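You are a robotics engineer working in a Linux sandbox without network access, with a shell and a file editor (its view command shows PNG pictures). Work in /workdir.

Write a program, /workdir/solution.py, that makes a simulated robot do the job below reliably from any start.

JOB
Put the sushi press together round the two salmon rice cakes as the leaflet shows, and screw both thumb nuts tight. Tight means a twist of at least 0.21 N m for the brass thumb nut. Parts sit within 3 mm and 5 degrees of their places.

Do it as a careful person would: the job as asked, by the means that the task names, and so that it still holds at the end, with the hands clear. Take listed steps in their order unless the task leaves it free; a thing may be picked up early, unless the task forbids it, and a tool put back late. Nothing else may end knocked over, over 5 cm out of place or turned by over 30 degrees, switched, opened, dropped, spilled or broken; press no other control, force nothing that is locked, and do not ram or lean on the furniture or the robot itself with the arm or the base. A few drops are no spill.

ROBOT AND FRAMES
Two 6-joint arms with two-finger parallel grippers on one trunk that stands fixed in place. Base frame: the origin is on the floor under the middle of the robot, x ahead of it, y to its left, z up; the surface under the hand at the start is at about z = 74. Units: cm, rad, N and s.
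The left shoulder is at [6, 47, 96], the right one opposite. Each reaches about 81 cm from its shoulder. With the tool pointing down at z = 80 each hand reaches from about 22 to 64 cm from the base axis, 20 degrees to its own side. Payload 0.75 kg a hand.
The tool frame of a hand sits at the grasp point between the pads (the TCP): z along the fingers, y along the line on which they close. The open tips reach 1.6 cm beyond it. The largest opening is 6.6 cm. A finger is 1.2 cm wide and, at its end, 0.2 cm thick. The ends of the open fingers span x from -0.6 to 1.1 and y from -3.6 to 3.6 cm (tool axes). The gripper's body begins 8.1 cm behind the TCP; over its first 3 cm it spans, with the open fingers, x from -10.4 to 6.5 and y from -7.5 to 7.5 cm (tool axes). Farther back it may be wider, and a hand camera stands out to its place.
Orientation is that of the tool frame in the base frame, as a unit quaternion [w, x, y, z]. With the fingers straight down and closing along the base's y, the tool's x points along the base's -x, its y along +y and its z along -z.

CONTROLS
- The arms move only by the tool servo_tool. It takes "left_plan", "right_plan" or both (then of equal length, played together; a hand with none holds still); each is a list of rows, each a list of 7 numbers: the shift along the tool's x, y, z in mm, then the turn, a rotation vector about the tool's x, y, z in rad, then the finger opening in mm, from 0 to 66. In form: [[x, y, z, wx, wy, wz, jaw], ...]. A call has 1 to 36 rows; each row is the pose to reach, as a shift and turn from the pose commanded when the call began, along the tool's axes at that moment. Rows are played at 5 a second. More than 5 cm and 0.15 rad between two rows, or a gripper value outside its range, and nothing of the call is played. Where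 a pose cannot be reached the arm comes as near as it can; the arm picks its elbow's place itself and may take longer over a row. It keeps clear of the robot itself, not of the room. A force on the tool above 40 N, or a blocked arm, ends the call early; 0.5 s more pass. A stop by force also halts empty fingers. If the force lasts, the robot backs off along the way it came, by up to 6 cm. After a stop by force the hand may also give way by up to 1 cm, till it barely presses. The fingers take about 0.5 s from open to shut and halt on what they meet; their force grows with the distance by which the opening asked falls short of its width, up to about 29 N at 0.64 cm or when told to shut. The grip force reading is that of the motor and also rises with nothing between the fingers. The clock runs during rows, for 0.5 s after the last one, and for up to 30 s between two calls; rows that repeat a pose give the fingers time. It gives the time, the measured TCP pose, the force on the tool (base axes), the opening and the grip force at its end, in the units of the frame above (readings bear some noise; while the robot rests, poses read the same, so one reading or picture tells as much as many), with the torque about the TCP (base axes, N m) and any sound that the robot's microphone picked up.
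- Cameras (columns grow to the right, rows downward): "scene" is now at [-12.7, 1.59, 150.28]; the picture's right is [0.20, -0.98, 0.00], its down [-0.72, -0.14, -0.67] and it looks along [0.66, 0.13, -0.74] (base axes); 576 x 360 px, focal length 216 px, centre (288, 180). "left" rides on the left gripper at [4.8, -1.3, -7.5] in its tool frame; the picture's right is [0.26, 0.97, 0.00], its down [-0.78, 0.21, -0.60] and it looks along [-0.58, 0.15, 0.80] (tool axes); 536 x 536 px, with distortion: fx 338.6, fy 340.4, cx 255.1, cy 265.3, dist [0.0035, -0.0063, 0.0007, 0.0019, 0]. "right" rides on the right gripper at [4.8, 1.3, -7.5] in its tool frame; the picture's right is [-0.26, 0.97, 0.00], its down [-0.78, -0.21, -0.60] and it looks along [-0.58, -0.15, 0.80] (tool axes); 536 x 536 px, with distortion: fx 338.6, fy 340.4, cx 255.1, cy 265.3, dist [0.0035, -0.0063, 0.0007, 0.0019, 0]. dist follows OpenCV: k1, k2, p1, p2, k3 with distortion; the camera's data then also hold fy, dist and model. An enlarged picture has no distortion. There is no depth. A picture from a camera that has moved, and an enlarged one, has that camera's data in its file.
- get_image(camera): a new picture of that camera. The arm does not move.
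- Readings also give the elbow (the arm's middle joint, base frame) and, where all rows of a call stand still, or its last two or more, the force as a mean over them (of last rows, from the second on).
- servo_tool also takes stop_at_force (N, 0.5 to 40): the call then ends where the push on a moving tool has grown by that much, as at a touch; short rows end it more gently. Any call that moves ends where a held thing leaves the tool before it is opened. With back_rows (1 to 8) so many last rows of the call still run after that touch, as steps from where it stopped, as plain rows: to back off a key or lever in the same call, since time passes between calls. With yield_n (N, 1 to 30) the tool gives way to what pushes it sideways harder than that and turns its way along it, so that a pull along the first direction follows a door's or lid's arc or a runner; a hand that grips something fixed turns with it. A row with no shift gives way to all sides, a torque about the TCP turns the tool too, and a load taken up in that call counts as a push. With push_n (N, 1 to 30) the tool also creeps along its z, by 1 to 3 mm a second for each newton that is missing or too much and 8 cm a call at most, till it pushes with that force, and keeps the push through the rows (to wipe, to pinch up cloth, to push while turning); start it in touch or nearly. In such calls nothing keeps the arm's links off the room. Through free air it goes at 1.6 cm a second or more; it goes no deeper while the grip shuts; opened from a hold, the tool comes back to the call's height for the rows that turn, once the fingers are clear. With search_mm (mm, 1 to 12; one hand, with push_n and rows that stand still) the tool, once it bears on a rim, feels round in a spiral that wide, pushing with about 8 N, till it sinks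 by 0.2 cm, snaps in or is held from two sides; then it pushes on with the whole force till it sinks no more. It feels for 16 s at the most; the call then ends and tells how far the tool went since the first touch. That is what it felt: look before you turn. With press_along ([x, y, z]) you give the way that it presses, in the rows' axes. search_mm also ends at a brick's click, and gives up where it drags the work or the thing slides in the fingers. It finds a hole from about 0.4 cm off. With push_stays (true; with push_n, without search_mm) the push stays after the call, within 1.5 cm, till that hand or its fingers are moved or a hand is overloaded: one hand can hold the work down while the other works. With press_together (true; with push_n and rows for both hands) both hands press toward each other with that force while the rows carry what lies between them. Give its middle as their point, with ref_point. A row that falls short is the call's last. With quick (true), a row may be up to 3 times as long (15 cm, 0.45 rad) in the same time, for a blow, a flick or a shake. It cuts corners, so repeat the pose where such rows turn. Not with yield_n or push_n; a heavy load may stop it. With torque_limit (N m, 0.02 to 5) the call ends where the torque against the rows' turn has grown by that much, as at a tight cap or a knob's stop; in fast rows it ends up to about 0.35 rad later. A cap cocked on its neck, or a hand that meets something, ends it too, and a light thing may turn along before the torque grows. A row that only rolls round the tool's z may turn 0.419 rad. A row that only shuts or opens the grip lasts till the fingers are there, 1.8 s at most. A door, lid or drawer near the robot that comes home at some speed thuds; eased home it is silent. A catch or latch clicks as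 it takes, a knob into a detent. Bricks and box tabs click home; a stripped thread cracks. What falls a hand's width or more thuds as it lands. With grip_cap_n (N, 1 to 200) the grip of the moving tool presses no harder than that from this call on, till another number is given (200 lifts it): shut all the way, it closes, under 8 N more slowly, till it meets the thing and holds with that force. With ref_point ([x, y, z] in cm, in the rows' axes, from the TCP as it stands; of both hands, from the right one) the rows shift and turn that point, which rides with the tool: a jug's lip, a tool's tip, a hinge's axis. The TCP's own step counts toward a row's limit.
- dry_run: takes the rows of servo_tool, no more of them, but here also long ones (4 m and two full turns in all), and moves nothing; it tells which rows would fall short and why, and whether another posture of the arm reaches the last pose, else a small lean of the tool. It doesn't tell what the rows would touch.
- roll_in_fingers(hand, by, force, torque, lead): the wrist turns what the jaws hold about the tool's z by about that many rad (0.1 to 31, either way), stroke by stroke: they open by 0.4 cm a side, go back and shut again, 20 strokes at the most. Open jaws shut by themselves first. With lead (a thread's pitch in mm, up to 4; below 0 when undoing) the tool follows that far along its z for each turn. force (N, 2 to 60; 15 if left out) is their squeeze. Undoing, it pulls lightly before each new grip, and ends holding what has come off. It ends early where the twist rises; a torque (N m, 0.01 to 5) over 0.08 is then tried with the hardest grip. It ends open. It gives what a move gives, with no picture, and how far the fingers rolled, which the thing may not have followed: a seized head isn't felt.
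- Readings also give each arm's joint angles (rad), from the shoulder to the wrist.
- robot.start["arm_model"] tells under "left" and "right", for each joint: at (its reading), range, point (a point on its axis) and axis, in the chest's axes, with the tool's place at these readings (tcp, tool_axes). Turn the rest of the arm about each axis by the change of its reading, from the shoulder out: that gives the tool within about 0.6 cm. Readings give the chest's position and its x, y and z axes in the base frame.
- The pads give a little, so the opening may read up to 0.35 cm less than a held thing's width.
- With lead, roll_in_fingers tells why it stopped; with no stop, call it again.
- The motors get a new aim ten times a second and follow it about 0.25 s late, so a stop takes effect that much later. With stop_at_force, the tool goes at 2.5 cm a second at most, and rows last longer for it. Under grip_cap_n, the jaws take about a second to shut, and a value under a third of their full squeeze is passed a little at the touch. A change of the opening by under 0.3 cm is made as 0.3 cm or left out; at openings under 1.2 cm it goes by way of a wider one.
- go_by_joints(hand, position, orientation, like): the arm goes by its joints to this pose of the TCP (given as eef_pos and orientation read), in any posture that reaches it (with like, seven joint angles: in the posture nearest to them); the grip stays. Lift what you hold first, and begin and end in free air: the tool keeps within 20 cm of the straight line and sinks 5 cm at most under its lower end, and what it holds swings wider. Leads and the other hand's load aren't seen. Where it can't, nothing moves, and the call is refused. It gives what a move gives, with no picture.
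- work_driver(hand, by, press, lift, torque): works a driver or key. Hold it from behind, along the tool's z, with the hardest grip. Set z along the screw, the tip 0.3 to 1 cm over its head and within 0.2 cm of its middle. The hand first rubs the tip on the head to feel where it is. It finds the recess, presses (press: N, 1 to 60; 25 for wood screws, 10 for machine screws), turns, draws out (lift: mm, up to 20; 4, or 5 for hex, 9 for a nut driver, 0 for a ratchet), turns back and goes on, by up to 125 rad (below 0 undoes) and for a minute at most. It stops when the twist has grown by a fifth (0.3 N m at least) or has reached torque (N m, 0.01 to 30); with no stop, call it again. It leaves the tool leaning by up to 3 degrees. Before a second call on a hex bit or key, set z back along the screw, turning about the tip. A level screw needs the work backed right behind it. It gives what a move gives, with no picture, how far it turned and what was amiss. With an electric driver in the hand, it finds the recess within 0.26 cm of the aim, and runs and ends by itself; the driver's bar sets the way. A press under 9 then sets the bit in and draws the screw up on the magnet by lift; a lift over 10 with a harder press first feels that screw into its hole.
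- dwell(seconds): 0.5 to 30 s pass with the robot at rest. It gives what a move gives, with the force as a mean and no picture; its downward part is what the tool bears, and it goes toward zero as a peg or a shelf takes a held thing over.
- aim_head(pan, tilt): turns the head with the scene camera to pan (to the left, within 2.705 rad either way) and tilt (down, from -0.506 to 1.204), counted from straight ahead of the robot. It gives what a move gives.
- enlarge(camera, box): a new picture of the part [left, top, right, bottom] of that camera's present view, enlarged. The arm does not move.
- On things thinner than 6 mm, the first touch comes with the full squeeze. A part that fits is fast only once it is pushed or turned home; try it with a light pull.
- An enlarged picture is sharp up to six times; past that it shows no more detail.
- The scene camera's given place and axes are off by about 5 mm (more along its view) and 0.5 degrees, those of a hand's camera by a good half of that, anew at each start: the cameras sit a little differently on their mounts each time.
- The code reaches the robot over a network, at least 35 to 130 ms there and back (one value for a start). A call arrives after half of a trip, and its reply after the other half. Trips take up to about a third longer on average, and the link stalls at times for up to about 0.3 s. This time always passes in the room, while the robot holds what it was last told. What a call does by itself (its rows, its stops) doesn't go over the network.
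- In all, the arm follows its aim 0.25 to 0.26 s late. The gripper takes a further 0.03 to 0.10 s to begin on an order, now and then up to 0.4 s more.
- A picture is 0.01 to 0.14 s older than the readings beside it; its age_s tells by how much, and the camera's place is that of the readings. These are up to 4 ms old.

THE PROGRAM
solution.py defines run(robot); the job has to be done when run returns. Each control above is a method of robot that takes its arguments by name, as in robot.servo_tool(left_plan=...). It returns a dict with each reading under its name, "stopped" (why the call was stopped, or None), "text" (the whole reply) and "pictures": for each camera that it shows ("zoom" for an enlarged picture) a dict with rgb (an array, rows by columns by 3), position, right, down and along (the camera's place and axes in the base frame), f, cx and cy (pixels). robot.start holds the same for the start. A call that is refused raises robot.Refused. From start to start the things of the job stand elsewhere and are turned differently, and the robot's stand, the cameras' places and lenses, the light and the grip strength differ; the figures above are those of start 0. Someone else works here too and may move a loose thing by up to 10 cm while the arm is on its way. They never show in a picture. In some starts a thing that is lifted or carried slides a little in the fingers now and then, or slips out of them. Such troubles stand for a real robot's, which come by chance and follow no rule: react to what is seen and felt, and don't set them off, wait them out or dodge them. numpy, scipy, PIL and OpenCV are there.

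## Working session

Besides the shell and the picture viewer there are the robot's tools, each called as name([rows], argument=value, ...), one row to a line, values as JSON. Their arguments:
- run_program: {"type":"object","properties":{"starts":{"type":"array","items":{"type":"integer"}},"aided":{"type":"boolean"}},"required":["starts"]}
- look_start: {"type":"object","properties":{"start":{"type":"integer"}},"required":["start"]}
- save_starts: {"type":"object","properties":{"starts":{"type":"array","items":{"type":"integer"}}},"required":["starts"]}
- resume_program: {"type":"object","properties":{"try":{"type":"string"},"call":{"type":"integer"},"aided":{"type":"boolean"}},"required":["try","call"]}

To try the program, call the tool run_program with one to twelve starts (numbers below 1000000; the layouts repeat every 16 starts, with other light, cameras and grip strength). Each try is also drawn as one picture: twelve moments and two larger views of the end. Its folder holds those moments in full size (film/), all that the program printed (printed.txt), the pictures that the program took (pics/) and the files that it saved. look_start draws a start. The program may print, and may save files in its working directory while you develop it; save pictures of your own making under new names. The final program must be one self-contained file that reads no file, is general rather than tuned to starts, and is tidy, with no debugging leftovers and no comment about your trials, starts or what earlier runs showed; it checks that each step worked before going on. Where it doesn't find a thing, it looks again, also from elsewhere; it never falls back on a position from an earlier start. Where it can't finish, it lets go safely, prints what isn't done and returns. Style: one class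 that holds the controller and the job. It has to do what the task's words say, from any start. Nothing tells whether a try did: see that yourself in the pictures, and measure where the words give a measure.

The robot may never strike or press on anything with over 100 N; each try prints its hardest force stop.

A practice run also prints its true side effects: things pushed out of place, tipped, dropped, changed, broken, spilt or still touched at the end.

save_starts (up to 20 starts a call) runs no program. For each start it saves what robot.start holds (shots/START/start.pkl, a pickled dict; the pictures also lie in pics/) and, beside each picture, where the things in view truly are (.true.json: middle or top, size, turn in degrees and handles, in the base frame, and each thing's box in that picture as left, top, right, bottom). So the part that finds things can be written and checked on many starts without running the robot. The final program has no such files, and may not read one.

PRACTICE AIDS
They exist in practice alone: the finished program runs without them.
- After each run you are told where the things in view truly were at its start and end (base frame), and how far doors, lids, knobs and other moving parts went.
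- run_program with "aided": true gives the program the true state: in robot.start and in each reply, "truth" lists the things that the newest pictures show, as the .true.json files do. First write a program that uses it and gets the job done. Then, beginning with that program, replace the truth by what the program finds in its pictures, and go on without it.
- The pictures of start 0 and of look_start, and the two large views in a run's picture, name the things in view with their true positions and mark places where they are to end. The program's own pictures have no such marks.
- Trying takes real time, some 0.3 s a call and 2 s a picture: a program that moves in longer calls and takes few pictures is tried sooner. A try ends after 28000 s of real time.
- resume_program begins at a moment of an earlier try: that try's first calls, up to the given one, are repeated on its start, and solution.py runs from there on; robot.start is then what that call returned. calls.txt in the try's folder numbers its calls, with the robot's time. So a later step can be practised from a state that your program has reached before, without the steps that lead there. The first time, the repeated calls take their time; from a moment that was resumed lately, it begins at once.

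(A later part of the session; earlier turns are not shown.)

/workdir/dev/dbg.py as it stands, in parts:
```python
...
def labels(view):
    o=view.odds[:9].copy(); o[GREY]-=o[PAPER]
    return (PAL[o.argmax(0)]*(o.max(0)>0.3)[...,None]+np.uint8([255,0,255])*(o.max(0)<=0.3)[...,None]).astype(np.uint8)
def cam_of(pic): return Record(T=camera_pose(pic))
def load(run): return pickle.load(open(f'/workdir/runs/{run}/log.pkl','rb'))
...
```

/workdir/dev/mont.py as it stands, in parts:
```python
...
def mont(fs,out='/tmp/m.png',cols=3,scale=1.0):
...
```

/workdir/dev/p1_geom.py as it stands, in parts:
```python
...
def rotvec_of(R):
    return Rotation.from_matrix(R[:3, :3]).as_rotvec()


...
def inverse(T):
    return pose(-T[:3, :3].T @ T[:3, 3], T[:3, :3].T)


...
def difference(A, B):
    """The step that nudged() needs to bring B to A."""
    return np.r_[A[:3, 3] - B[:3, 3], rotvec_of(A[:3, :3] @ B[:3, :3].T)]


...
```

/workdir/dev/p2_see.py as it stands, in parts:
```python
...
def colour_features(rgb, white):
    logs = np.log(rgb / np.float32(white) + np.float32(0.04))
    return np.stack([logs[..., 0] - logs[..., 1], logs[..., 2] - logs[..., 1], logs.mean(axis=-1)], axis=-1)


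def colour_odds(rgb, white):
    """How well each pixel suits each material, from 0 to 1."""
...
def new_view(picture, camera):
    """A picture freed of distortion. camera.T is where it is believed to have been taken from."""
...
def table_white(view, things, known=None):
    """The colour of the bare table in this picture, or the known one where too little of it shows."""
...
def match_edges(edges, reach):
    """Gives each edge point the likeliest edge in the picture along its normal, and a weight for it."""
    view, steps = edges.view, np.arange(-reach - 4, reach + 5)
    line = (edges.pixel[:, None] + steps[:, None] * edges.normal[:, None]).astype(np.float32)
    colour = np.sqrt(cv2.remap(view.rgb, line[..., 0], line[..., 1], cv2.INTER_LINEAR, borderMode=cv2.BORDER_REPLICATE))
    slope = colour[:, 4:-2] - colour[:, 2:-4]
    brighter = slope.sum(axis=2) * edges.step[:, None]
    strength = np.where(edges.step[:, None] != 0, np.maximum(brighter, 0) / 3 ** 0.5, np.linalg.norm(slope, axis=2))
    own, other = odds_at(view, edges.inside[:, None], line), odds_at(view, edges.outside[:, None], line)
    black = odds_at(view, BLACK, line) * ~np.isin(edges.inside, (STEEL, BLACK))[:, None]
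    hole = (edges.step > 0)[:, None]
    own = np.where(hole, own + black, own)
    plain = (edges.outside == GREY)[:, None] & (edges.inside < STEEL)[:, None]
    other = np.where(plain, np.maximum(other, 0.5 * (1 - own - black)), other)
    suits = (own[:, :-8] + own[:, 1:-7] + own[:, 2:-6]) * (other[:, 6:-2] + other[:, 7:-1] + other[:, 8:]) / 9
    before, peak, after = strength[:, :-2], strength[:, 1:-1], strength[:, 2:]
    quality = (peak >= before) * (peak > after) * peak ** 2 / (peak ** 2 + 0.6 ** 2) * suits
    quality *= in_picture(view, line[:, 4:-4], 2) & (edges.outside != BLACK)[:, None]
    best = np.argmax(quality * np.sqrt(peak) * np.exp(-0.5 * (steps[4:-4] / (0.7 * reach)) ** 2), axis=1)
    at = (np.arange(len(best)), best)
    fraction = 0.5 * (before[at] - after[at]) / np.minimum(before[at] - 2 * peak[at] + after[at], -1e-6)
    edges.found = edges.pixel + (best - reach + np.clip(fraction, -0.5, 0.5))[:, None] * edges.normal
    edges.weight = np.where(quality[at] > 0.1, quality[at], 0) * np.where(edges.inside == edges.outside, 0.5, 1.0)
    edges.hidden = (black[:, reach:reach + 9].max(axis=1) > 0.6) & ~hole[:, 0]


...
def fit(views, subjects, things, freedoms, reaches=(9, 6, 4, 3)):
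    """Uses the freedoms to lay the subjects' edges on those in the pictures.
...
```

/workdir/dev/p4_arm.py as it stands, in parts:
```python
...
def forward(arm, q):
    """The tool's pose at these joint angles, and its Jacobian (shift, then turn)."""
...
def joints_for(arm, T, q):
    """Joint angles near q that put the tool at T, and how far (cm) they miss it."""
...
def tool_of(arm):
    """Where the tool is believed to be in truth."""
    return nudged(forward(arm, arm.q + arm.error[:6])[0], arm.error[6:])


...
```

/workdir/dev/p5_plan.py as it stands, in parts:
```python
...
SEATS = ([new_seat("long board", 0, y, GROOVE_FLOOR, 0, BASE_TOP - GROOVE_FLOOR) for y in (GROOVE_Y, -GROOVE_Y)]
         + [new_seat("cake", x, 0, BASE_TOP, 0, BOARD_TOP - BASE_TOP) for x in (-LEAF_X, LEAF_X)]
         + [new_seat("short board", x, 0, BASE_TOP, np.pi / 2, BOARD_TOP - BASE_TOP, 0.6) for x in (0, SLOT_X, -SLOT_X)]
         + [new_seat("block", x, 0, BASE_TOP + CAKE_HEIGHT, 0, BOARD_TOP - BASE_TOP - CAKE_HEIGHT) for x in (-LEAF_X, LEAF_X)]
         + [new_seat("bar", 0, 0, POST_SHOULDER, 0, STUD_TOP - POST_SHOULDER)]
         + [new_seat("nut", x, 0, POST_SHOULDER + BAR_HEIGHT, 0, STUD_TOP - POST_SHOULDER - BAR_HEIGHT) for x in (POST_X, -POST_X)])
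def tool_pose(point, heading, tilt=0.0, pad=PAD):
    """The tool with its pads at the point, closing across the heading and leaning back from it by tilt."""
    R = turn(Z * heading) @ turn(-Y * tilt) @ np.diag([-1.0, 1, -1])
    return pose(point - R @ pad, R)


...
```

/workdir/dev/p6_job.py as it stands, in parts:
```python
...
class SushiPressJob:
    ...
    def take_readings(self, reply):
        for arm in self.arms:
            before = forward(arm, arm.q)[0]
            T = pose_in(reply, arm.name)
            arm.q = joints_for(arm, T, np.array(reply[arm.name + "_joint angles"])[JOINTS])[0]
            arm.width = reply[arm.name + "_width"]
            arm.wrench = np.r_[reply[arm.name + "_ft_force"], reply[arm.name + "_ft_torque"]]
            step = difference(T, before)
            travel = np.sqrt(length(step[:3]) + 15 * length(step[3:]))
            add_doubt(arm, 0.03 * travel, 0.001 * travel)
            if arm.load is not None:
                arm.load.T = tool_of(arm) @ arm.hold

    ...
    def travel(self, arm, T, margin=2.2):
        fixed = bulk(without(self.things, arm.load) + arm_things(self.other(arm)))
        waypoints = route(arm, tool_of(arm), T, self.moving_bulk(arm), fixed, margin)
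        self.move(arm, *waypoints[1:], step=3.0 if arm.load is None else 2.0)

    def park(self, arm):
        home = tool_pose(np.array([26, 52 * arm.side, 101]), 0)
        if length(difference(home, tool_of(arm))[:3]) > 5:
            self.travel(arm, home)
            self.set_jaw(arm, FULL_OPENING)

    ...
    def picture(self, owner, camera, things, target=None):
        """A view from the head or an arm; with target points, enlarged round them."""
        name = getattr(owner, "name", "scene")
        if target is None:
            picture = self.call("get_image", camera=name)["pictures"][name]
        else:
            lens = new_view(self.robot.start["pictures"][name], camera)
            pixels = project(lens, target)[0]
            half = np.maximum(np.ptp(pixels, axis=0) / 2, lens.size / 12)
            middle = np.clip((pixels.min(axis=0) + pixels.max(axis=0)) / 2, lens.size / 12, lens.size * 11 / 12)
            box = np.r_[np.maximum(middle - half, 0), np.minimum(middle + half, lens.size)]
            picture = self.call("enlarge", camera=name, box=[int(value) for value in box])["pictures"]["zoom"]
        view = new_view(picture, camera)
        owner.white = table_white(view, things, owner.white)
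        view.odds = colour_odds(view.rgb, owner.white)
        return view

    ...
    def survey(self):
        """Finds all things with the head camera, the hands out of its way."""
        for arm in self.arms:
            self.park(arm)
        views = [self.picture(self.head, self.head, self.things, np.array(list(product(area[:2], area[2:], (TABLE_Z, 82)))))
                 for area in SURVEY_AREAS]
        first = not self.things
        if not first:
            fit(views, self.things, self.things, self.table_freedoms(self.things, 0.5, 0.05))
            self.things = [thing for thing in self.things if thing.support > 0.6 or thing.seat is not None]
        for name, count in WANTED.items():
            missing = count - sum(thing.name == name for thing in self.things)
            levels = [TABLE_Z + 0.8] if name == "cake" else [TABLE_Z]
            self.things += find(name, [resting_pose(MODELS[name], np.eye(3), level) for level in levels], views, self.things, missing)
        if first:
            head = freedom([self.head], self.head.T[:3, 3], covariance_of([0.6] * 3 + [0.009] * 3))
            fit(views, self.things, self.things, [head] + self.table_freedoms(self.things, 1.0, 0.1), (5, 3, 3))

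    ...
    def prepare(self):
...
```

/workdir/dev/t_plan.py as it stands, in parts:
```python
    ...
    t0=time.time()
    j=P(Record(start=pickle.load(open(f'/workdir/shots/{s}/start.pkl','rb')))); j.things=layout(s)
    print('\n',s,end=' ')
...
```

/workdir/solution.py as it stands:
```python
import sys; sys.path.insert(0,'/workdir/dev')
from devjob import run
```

View /tmp/m.png

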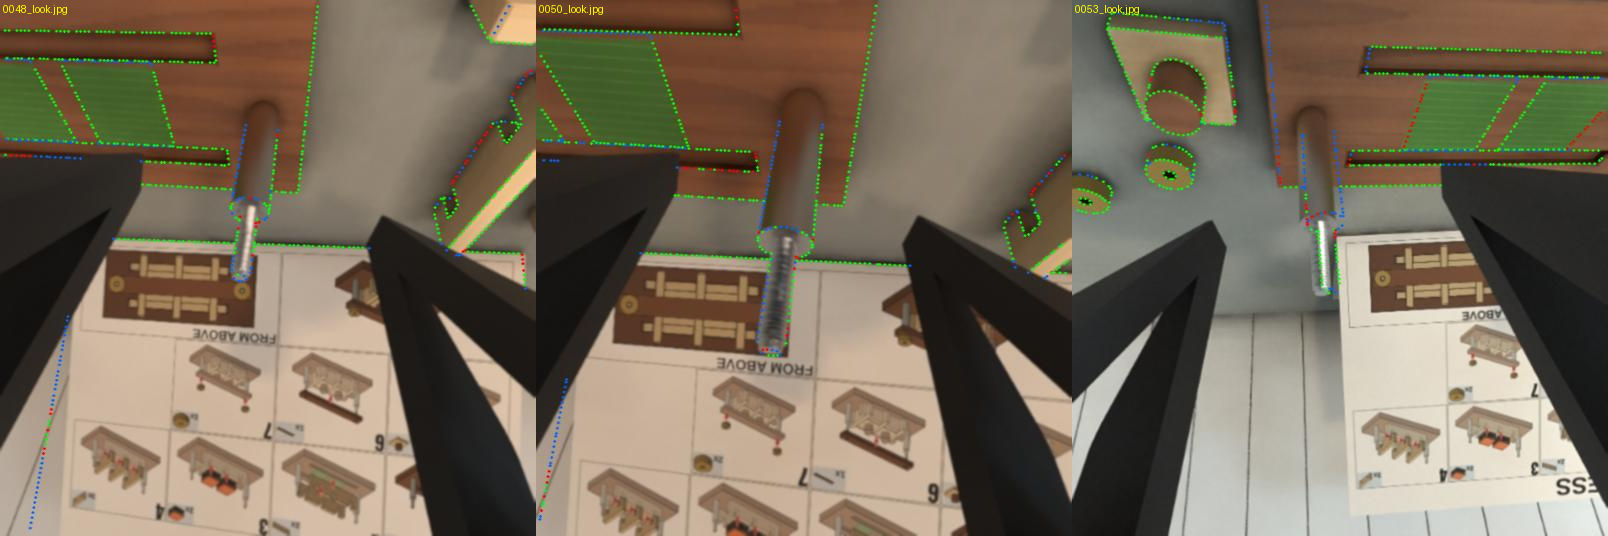

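```bash
cd /workdir/runs/008_start0; ls . pics | head -70; cat pics/$(ls pics | grep json | grep -v true | tail -1); echo; tail -5 calls.txt; du -sh .; df -h /workdir | tail -1; cat ../../dev/mont.py; sed -n 17,24p ../../dev/p2_see.py
```

```text
.:
calls.txt
film
film.png
notes.txt
ov
pics
printed.txt
solution.py
state_10.pkl
state_46.pkl
steps.pkl

pics:
000_left.json
000_left.png
000_right.json
000_right.png
000_scene.json
000_scene.png
005_scene.json
005_scene.png
006_left.json
006_left.png
007_right.json
007_right.png
008_zoom.json
008_zoom.png
009_zoom.json
009_zoom.png
010_zoom.json
010_zoom.png
011_zoom.json
011_zoom.png
014_left.json
014_left.png
016_left.json
016_left.png
035_left.json
035_left.png
051_zoom.json
051_zoom.png
052_zoom.json
052_zoom.png
053_zoom.json
053_zoom.png
054_zoom.json
054_zoom.png
057_left.json
057_left.png
059_left.json
059_left.png
063_right.json
063_right.png
{"position": [42.88, -8.94, 92.15], "right": [-0.0294, 0.9924, 0.119], "down": [0.4365, -0.0944, 0.8947], "along": [0.8992, 0.0784, -0.4306], "f": 338.6, "cx": 255.1, "cy": 265.3, "fy": 340.4, "dist": [0.0035, -0.0063, 0.0007, 0.0019, 0], "model": "radial", "age_s": 0.022}
49 66.2 s servo_tool
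50 66.2 s get_image
51 67.9 s servo_tool
52 73.3 s servo_tool
53 73.3 s get_image
15M	.
/dev/vda        252G  1.8G   80G   3% /
import sys,glob
from PIL import Image, ImageDraw
def mont(fs,out='/tmp/m.png',cols=3,scale=1.0):
    ims=[Image.open(f).convert('RGB') if isinstance(f,str) else Image.fromarray(f) for f in fs]
    if scale!=1: ims=[i.resize((int(i.width*scale),int(i.height*scale)),Image.LANCZOS) for i in ims]
    w=max(i.width for i in ims); h=max(i.height for i in ims)
    W=Image.new('RGB',(w*min(cols,len(ims)),h*((len(ims)+cols-1)//cols)))
    for k,i in enumerate(ims):
        if isinstance(fs[k],str): ImageDraw.Draw(i).text((3,3),fs[k].split('/')[-1],fill=(255,255,0))
        W.paste(i,((k%cols)*w,(k//cols)*h))
    W.save(out)
if __name__=='__main__':
    mont(sys.argv[3:],cols=int(sys.argv[1]),scale=float(sys.argv[2]))
LOOKS = {m: [m] for m in COLOURS} | {GREY: [GREY, PAPER], STEEL: [GREY, PAPER, BLACK], RICE: [GREY, PAPER]}


def colour_features(rgb, white):
    logs = np.log(rgb / np.float32(white) + np.float32(0.04))
    return np.stack([logs[..., 0] - logs[..., 1], logs[..., 2] - logs[..., 1], logs.mean(axis=-1)], axis=-1)
```

```bash
cd /workdir/dev; cat > devjob.py <<'EOF'
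"""development wrapper: logs calls, fits and notes; snapshots each look for offline replay"""
import sys,os,time,traceback,pickle,copy,io
sys.path.insert(0,'/workdir/dev')
import p6_job, p3_find, dbg
from p6_job import *
np.set_printoptions(linewidth=200,precision=2,suppress=True)
IDS={id(m):('m',n) for n,m in MODELS.items()}|{id(x):('s',i) for i,x in enumerate(SEATS)}
class Pk(pickle.Pickler):
    def persistent_id(s,o): return IDS.get(id(o))
class Un(pickle.Unpickler):
    def persistent_load(s,p): return MODELS[p[1]] if p[0]=='m' else SEATS[p[1]]
def dumps(o):
    b=io.BytesIO(); Pk(b).dump(o); return b.getvalue()
def loads(b): return Un(io.BytesIO(b)).load()
def pack(p): return {**p,'rgb':cv2.imencode('.png',p['rgb'],[cv2.IMWRITE_PNG_COMPRESSION,1])[1]}
def unpack(p): return {**p,'rgb':cv2.imdecode(p['rgb'],1)}
OWN=('robot','f','n','t0','rt','steps','tc','truth','last_fit','pics','out','feed')
class Dev(SushiPressJob):
    verbose=True; out='ov'; feed=None
    def __init__(s,robot):
        s.f=open('notes.txt','w'); os.makedirs('ov',exist_ok=True); os.makedirs('snap',exist_ok=True); s.setup()
        pickle.dump({k:v for k,v in robot.start.items()},open('start.pkl','wb'))
        super().__init__(robot)
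    def setup(s):
        s.n=0; s.t0=time.time(); s.rt=0; s.steps=[]; s.tc=0; s.truth=None; s.pics=[]
        def fit_(views,subjects,things,freedoms,*a):
            m=p3_find.fit(views,subjects,things,freedoms,*a); s.last_fit=(views,m,freedoms); return m
        p6_job.fit=fit_
    def note(s,*a):
        print(f'[{s.n} t={s.rt:.0f} w={time.time()-s.t0:.0f}]',*[round(float(x),3) if isinstance(x,(float,np.floating)) else x for x in a],file=s.f,flush=True)
    def call(s,control,**k):
        if s.feed is not None:
            if control not in('get_image','enlarge'): raise KeyboardInterrupt('replay wants to move')
            return {'pictures':{n:unpack(p) for n,p in s.feed.pop(0).items()}}
        t=time.time()
        try: r=super().call(control,**k)
        except s.robot.Refused as e: s.n+=1; s.note('REFUSED',control,e); raise
        s.tc+=time.time()-t; s.n+=1; s.rt=r.get('time',s.rt)
        if control in('get_image','enlarge'): s.pics.append(r['pictures'])
        if r.get('truth'): s.truth=r['truth']
        if r.get('stopped') or control in('roll_in_fingers',) or 'sound' in r['text'] or 'heard' in r['text']: s.note('TEXT',control,[l for l in r['text'].split('\n') if not l.startswith(('left_','right_','chest','head','time'))])
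        return r
    def follow(s,arms,paths,wound=False,**k):
        before=[tool_of(a) for a in arms]
        super().follow(arms,paths,wound,**k)
        for a,p,b in zip(arms,paths,before):
            s.steps.append((s.n,a.name,len(p),wound,difference(p[-1],b),difference(tool_of(a),p[-1]),a.q.copy(),a.q-joints_for(a,a.command,a.q)[0],a.wrench))
            if s.verbose: s.note('   mv',a.name[0],len(p),'want',difference(p[-1],b)[:3],'err',difference(tool_of(a),p[-1])[:3],np.degrees(difference(tool_of(a),p[-1])[3:]).round(1),'F',a.wrench[:3].round(0))
    def overlay(s,tag):
        views,m,fr=s.last_fit
        ims=[dbg.overlay(v,None,m) for v in views]
        ims=[cv2.resize(i,None,fx=536/i.shape[0],fy=536/i.shape[0],interpolation=cv2.INTER_AREA) if i.shape[0]>536 else i for i in ims]
        cv2.imwrite(f'{s.out}/{s.n:04d}_{tag}.jpg',np.hstack([np.pad(i,((0,536-i.shape[0]),(0,0),(0,0))) for i in ims])[...,::-1])
    def state(s): return {k:v for k,v in vars(s).items() if k not in OWN}
    def snapped(s,name,a,k):
        b=dumps((s.state(),name,a,k)); s.pics=[]
        try: return getattr(SushiPressJob,name)(s,*a,**k)
        finally:
            if s.feed is None: pickle.dump((b,[{n:pack(p) for n,p in d.items()} for d in s.pics],s.truth,dumps(s.state())),open(f'snap/{s.n}.pkl','wb'))
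    def look(s,arm,part=None,*a,**k):
        r=s.snapped('look',(arm,part,*a),k); s.overlay('look')
        fr=s.last_fit[2]; f=lambda x:(x.total[:3],np.degrees(x.total[3:]).round(1))
        s.note('look',arm.name[0],'hand',*f(fr[0]),*(('part',*f(fr[-1]),round(part.support,2),int(part.seen)) if part is not None else ()),
               *(('obs',*f(fr[1])) if k.get('helpers') else ()),' '.join(f'{t.name[:2]}{t.support:.1f}' for t in s.things if t.seen>10 and t.support<0.75))
        return r
    def scan(s,*a,**k):
        r=s.snapped('scan',a,k); s.overlay('scan')
        s.note('scan',len(s.things),' '.join(f'{t.name[:2]}{t.support:.2f}' for t in s.things if t.support<0.85),p3_find.DEBUG if s.things and len(p3_find.DEBUG)<8 else ''); p3_find.DEBUG.clear()
        return r
    def load_state(s,run,n):
        "the state after snapshot n of that run"
        vars(s).update(loads(pickle.load(open(f'/workdir/runs/{run}/snap/{n}.pkl','rb'))[3]))
        s.robot.start['pictures']=pickle.load(open(f'/workdir/runs/{run}/start.pkl','rb'))['pictures']
        pickle.dump({k:v for k,v in s.robot.start.items()},open('start.pkl','wb')); s.n=n
    def set_jaw(s,arm,o,**k):
        super().set_jaw(arm,o,**k)
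        if o==0: s.note('grip',arm.name,arm.width)
for name in 'take put_down fit_part slide_base screw_down line_up lower'.split():
    def wrap_(name=name):
        orig=getattr(SushiPressJob,name)
        def f(s,*a,**k):
            s.note('>>',name,*[getattr(x,'name',x if isinstance(x,float) else '') for x in a]); return orig(s,*a,**k)
        setattr(Dev,name,f)
    wrap_()
def replay(run,n,quiet=False):
    b,pics,truth,after=pickle.load(open(f'/workdir/runs/{run}/snap/{n}.pkl','rb')); st,name,a,k=loads(b)
    j=Dev.__new__(Dev); j.f=io.StringIO() if quiet else sys.stdout; j.setup(); vars(j).update(st); j.feed=pics; j.n=n; j.out='/tmp/ov'; os.makedirs(j.out,exist_ok=True)
    j.robot=Record(start=pickle.load(open(f'/workdir/runs/{run}/start.pkl','rb'))); j.truth=truth
    getattr(j,name)(*a,**k); return j
def run(robot,script=None):
    j=Dev(robot)
    try: (script or Dev.run)(j)
    except BaseException as e:
        j.note('EXC',traceback.format_exc()); print('EXC',repr(e))
    finally:
        j.note('end'); pickle.dump(j.steps,open('steps.pkl','wb'))
if __name__=='__main__':
    import glob
    r=glob.glob(f'/workdir/runs/{int(sys.argv[1]):03d}_*')[0].split('/')[-1]
    for n in sys.argv[2:]: replay(r,int(n))
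EOF
python3 - <<'EOF'
s=open('/workdir/dev/p6_job.py').read()
s=s.replace('''        """Finds all things with the head camera, the hands out of its way."""
        for arm in self.arms:
            self.park(arm)
        views =''','''        for arm in self.arms:
            self.park(arm)
        self.scan()

    def scan(self):
        """Finds all things with the head camera."""
        views =''')
open('/workdir/dev/p6_job.py','w').write(s)
EOF
python3 - <<'EOF'
import sys; sys.path.insert(0,'/workdir/dev')
from dbg import *
import json
from PIL import Image
ims=[]
for n in ('063_right','057_left','016_left'):
    p=json.load(open(f'/workdir/runs/008_start0/pics/{n}.json')); p['rgb']=np.array(Image.open(f'/workdir/runs/008_start0/pics/{n}.png').convert('RGB'))
    v=new_view(p,cam_of(p)); w=table_white(v,[]); print(w)
    if n=='063_right':
        for x,y in ((185,60),(190,100),(150,150),(60,200),(200,200),(120,280),(420,200),(480,300),(100,350)): print((x,y),v.rgb[y,x],colour_features(v.rgb[y,x],w))
    v.odds=colour_odds(v.rgb,w); ims+=[labels(v)]
mont(ims)
EOF
```

```text
[118.46 100.4   70.12]
(185, 60) [47.93 48.28 44.46] [-0.16  0.26 -0.62]
(190, 100) [55.89 56.46 51.43] [-0.16  0.25 -0.48]
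(150, 150) [122.39 124.68 116.5 ] [-0.18  0.28  0.28]
(60, 200) [117.65 122.79 116.94] [-0.2   0.3   0.27]
(200, 200) [125.22 129.21 121.27] [-0.19  0.29  0.32]
(120, 280) [30.28 30.23 30.07] [-0.14  0.32 -1.02]
(420, 200) [42.94 41.3  39.36] [-0.11  0.29 -0.74]
(480, 300) [22.72 23.7  24.28] [-0.17  0.34 -1.23]
(100, 350) [24.07 23.47 22.58] [-0.12  0.28 -1.24]
[131.4  120.23 104.64]
[122.91 113.1   99.57]
```

View /tmp/m.png

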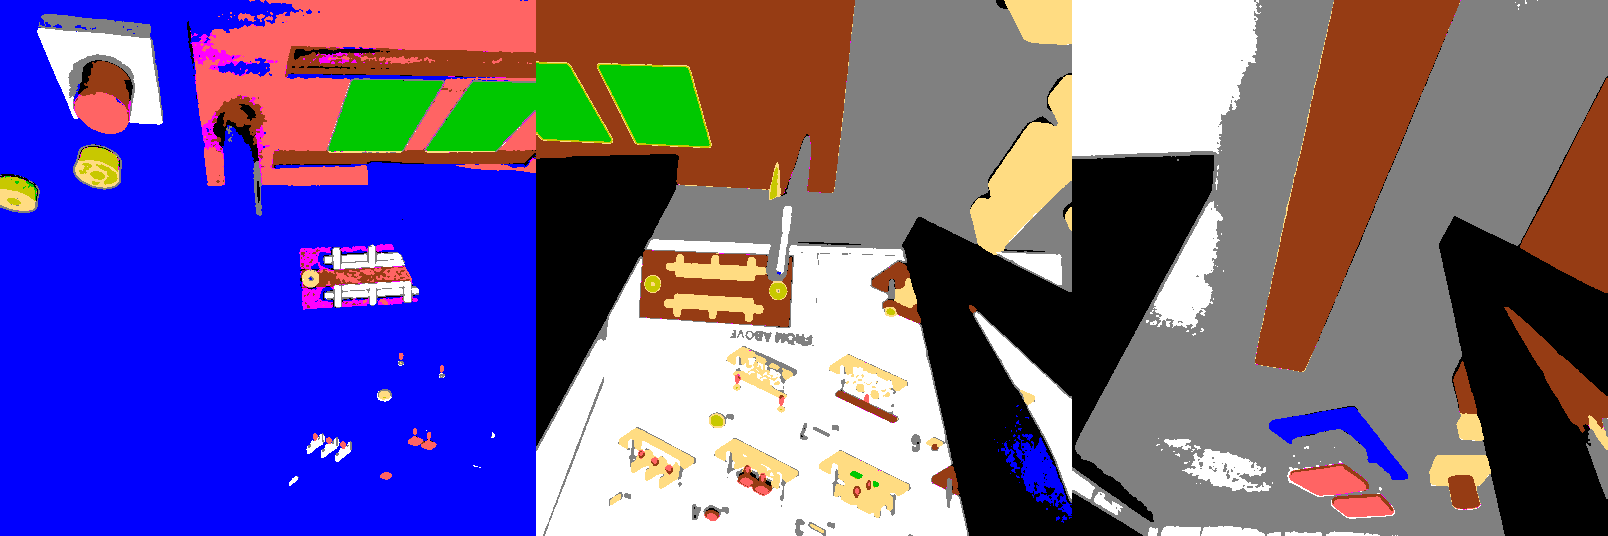

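```bash
cd /workdir/dev; python3 - <<'EOF'
s=open('p2_see.py').read()
s=s.replace("np.maximum(other, 0.5 * (1 - own - black))","np.maximum(other, 0.5 * (1 - own) - 0.2 * black)")
open('p2_see.py','w').write(s)
EOF
python3 - <<'EOF'
import pickle,numpy as np
np.set_printoptions(linewidth=200,precision=1,suppress=True,sign=' ')
st=pickle.load(open('/workdir/runs/008_start0/steps.pkl','rb'))
prev=None
for n,name,l,w,want,err,q,lag,wr in st:
    if prev is not None and name=='left':
        dq=(q-prev[0])*1000; dc=dq-(lag-prev[1])*1000
        f=lambda v:' '.join(f'{x:6.1f}' for x in v)
        print(n,l,int(w),'dcmd',f(dc),'| dq',f(dq),'| lag',f(lag*1000))
    if name=='left': prev=(q,lag)
EOF
```

```text
13 5 0 dcmd   45.9  128.0  -76.7   27.8  -85.7   26.6 | dq   44.7  124.4  -54.2   32.8  -89.5   18.1 | lag   -1.7    4.3   19.0   -1.9    3.7    1.3
16 5 0 dcmd    4.2   71.8  -16.6    2.8  -51.3   -4.5 | dq    0.9   77.9  -29.5    4.9  -43.9   -7.9 | lag   -4.9   10.4    6.1    0.2   11.0   -2.1
17 1 1 dcmd    3.3    5.5   11.3   -3.2  -15.4    3.2 | dq    4.7    1.2    5.2   -1.9  -21.1    1.3 | lag   -3.5    6.1    0.1    1.4    5.3   -4.0
18 1 1 dcmd   -5.5    4.0    0.5   -0.4   10.0    1.7 | dq    0.9    3.6    4.8   -1.4    1.2    5.6 | lag    2.9    5.7    4.4    0.4   -3.5   -0.1
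19 1 1 dcmd   -2.3    2.3  -11.6    1.9    0.3   -5.2 | dq   -1.2    3.9   -5.5    1.3    8.1   -4.1 | lag    4.0    7.3   10.5   -0.2    4.2    1.0
20 1 1 dcmd   -1.1  -20.8    5.4   -0.3   -7.8    0.0 | dq   -1.6    1.8   -2.1   -3.0   -8.1   -2.1 | lag    3.6   29.9    3.1   -3.0    3.9   -1.2
21 1 1 dcmd    1.8   -6.7    5.6    2.8    1.0    2.1 | dq    0.0   -0.2    0.0   -0.0    0.2    0.0 | lag    1.8   36.5   -2.5   -5.8    3.1   -3.3
22 1 1 dcmd    1.4   -3.1    3.0    2.8    0.3    2.1 | dq   -0.4   -2.3   11.2    6.8   -4.0   -2.9 | lag   -0.1   37.4    5.8   -1.8   -1.2   -8.3
23 1 1 dcmd    1.9   -1.0  -13.8   -6.8    4.3    5.0 | dq   -0.2   -0.8   -4.5   -7.7    3.7   16.9 | lag   -2.2   37.5   15.1   -2.8   -1.8    3.7
24 1 1 dcmd    1.2   -0.1   -3.7    3.8    0.3  -11.9 | dq    1.4   -2.0   -6.3    3.7    1.3  -17.1 | lag   -2.1   35.7   12.5   -2.9   -0.8   -1.5
25 1 1 dcmd   -1.0   -1.3   14.5   -0.2    2.9    5.5 | dq   -0.4    0.9   -2.1    1.6    3.2    6.3 | lag   -1.4   37.9   -4.2   -1.2   -0.6   -0.8
28 3 0 dcmd    0.0  -27.1   -6.2   -5.2   28.4   11.5 | dq    2.0  -25.8    7.8   -4.9   23.0   11.0 | lag    0.6   39.2    9.8   -0.9   -5.9   -1.3
29 32 0 dcmd -923.2 -358.9  728.1  -78.9 -384.6  913.9 | dq -922.1 -391.0  716.2  -77.9 -375.8  914.3 | lag    1.7    7.1   -2.1    0.0    2.9   -0.9
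31 1 1 dcmd    4.7    7.2    9.0   -3.0  -18.2    3.1 | dq   -0.3    5.8   10.0    0.9  -15.8   -1.3 | lag   -3.3    5.8   -1.1    4.0    5.2   -5.4
32 1 1 dcmd    1.8   10.6   -0.6   -2.7  -13.9    4.1 | dq   -0.2   12.8    1.0    0.6  -13.8    1.0 | lag   -5.3    7.9    0.5    7.3    5.2   -8.5
33 1 1 dcmd    2.0   12.9   -2.0   -3.1  -13.7    2.7 | dq    2.7   15.8   -1.8   -7.0  -12.6    9.7 | lag   -4.6   10.8    0.7    3.4    6.4   -1.5
34 1 1 dcmd   -3.0   14.6    2.3    8.4  -16.3   -9.6 | dq    4.3   10.9    1.0    5.7  -21.6   -4.5 | lag    2.8    7.1   -0.6    0.7    1.1    3.5
35 1 1 dcmd   -5.0   10.9    1.2   -1.5   -6.1   -3.0 | dq   -4.2    8.8    3.4   -3.0   -6.4   -4.1 | lag    3.5    5.0    1.7   -0.8    0.9    2.5
36 1 1 dcmd   -0.8   11.1  -12.2    2.1  -10.7    2.1 | dq   -0.1    2.5   -2.3    0.5   -2.2   -0.5 | lag    4.2   -3.7   11.6   -2.5    9.4   -0.1
37 1 1 dcmd   -0.7    9.9   -0.1    1.5   -9.1    1.8 | dq   -0.5    3.3   -3.7    0.8   -3.5    0.9 | lag    4.4  -10.3    8.0   -3.2   15.0   -1.1
39 2 0 dcmd    0.1  -40.9    2.5   -0.4   19.2    0.0 | dq   -0.6   -1.8   -0.5    2.8    4.6   -0.7 | lag    3.7   28.8    5.0   -0.0    0.4   -1.8
40 5 0 dcmd    0.0  -93.8  -15.1   -3.0  104.3    2.9 | dq    0.2  -89.6  -10.3   -5.7  101.8    9.1 | lag    3.8   33.1    9.8   -2.7   -2.1    4.4
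41 17 0 dcmd -102.5 -937.1  317.1  -16.7  747.2  -95.4 | dq -103.3 -956.3  310.0  -13.6  744.6  -95.4 | lag    3.0   13.8    2.6    0.4   -4.7    4.3
47 22 0 dcmd  854.7 1045.6 -732.1 -196.3 -667.5  697.5 | dq  848.4 1039.1 -734.5 -189.8 -661.7  683.4 | lag   -3.4    7.3    0.2    6.9    1.1   -9.8
49 4 0 dcmd  -26.1  139.2 -124.4   -5.3  -31.6   -8.7 | dq  -22.3  140.0 -115.7   -3.2  -27.9   -6.6 | lag    0.4    8.2    9.0    9.0    4.8   -7.7
```

```bash
cd /workdir/dev; cat > x_step.py <<'EOF'
from devjob import *
import devjob
def script(j):
    j.verbose=False
    j.prepare(); j.survey()
    a=j.arms[0]; T=tool_pose(np.array([38,8,92.]),-1.2,0.1)
    j.travel(a,T)
    out=[]
    def rec(tag,r):
        out.append((tag,r['time'],joints_for(a,a.command,a.q)[0],a.q.copy(),np.array(r['left_joint angles'])[JOINTS],a.wrench.copy()))
    rng=np.random.default_rng(0)
    qc=joints_for(a,a.command,a.q)[0]
    def go(dq,n,hold=0):
        nonlocal qc
        poses=[forward(a,qc+dq*(i+1)/n)[0] for i in range(n)]; poses+=poses[-1:]*hold; qc=qc+dq
        rel=[inverse(a.command)@P for P in poses]
        r=j.call('servo_tool',left_plan=[[*map(float,10*P[:3,3]),*map(float,rotvec_of(P)),66.] for P in rel]); a.command=poses[-1]; return r
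    # dwell after one-row steps
    for i in range(12):
        rec('step',go(rng.normal(0,0.008,6),1)); rec('dwell',j.call('dwell',seconds=0.5))
    for i in range(6): rec('zero',go(np.zeros(6),1))
    for jn in range(6):
        for sgn in (1,-1):
            for i in range(10): rec(f'j{jn}',go(np.eye(6)[jn]*sgn*(0.002 if jn!=1 else 0.004),1))
    pickle.dump(out,open('out.pkl','wb'))
def run(robot): devjob.run(robot,script)
EOF
echo "import sys; sys.path.insert(0,'/workdir/dev')
from x_step import run" > ../solution.py
```

```text
(no output)
```

run_program(starts=[0])

```text
start 0: the program ran to its end; ended at 135 s after 161 calls; force stops 0; side effects: none; picture: runs/009_start0/film.png
truly, at the start (base frame, cm): sushi press base middle [56.8, 3.0, 80.3], turned -90.0 degrees; long slotted board middle [41.0, 29.4, 76.4], turned -117.0 degrees; salmon rice cake middle [42.7, -20.0, 76.4], turned -61.0 degrees; pressing block middle [55.6, -15.0, 75.8], turned -94.0 degrees; long slotted board middle [51.6, 31.5, 76.4], turned -92.0 degrees; salmon rice cake middle [46.1, -27.3, 76.4], turned -68.0 degrees; pressing block middle [55.6, -26.6, 75.8], turned -86.0 degrees; short slotted board middle [66.2, 41.6, 76.1], turned 10.0 degrees; short slotted board middle [60.9, 33.8, 76.1], turned 13.0 degrees; short slotted board middle [60.8, 28.1, 76.1], turned -3.0 degrees; clamp bar middle [42.5, 5.4, 74.8], turned -104.0 degrees; brass thumb nut middle [62.1, -17.7, 74.8], turned 89.0 degrees; brass thumb nut middle [64.9, -24.7, 74.8], turned 55.0 degrees; blue oblong platter middle [44.4, -23.7, 74.4], turned -65.0 degrees
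truly, at the end (base frame, cm): sushi press base middle [56.8, 3.0, 80.3], turned -90.0 degrees; long slotted board middle [41.0, 29.4, 76.4], turned -117.0 degrees; salmon rice cake middle [42.7, -20.0, 76.4], turned -61.0 degrees; pressing block middle [55.6, -15.0, 75.8], turned -94.0 degrees; long slotted board middle [51.6, 31.5, 76.4], turned -92.0 degrees; salmon rice cake middle [46.1, -27.3, 76.4], turned -68.0 degrees; pressing block middle [55.6, -26.6, 75.8], turned -86.0 degrees; short slotted board middle [66.2, 41.6, 76.1], turned 10.0 degrees; short slotted board middle [60.9, 33.8, 76.1], turned 13.0 degrees; short slotted board middle [60.8, 28.1, 76.1], turned -3.0 degrees; clamp bar middle [42.5, 5.4, 74.8], turned -104.0 degrees; brass thumb nut middle [62.1, -17.7, 74.8], turned 89.0 degrees; brass thumb nut middle [64.9, -24.7, 74.8], turned 55.0 degrees; blue oblong platter middle [44.4, -23.7, 74.4], turned -65.0 degrees; leaflet middle [81.3, 16.2, 87.3], turned -87.0 degrees
```

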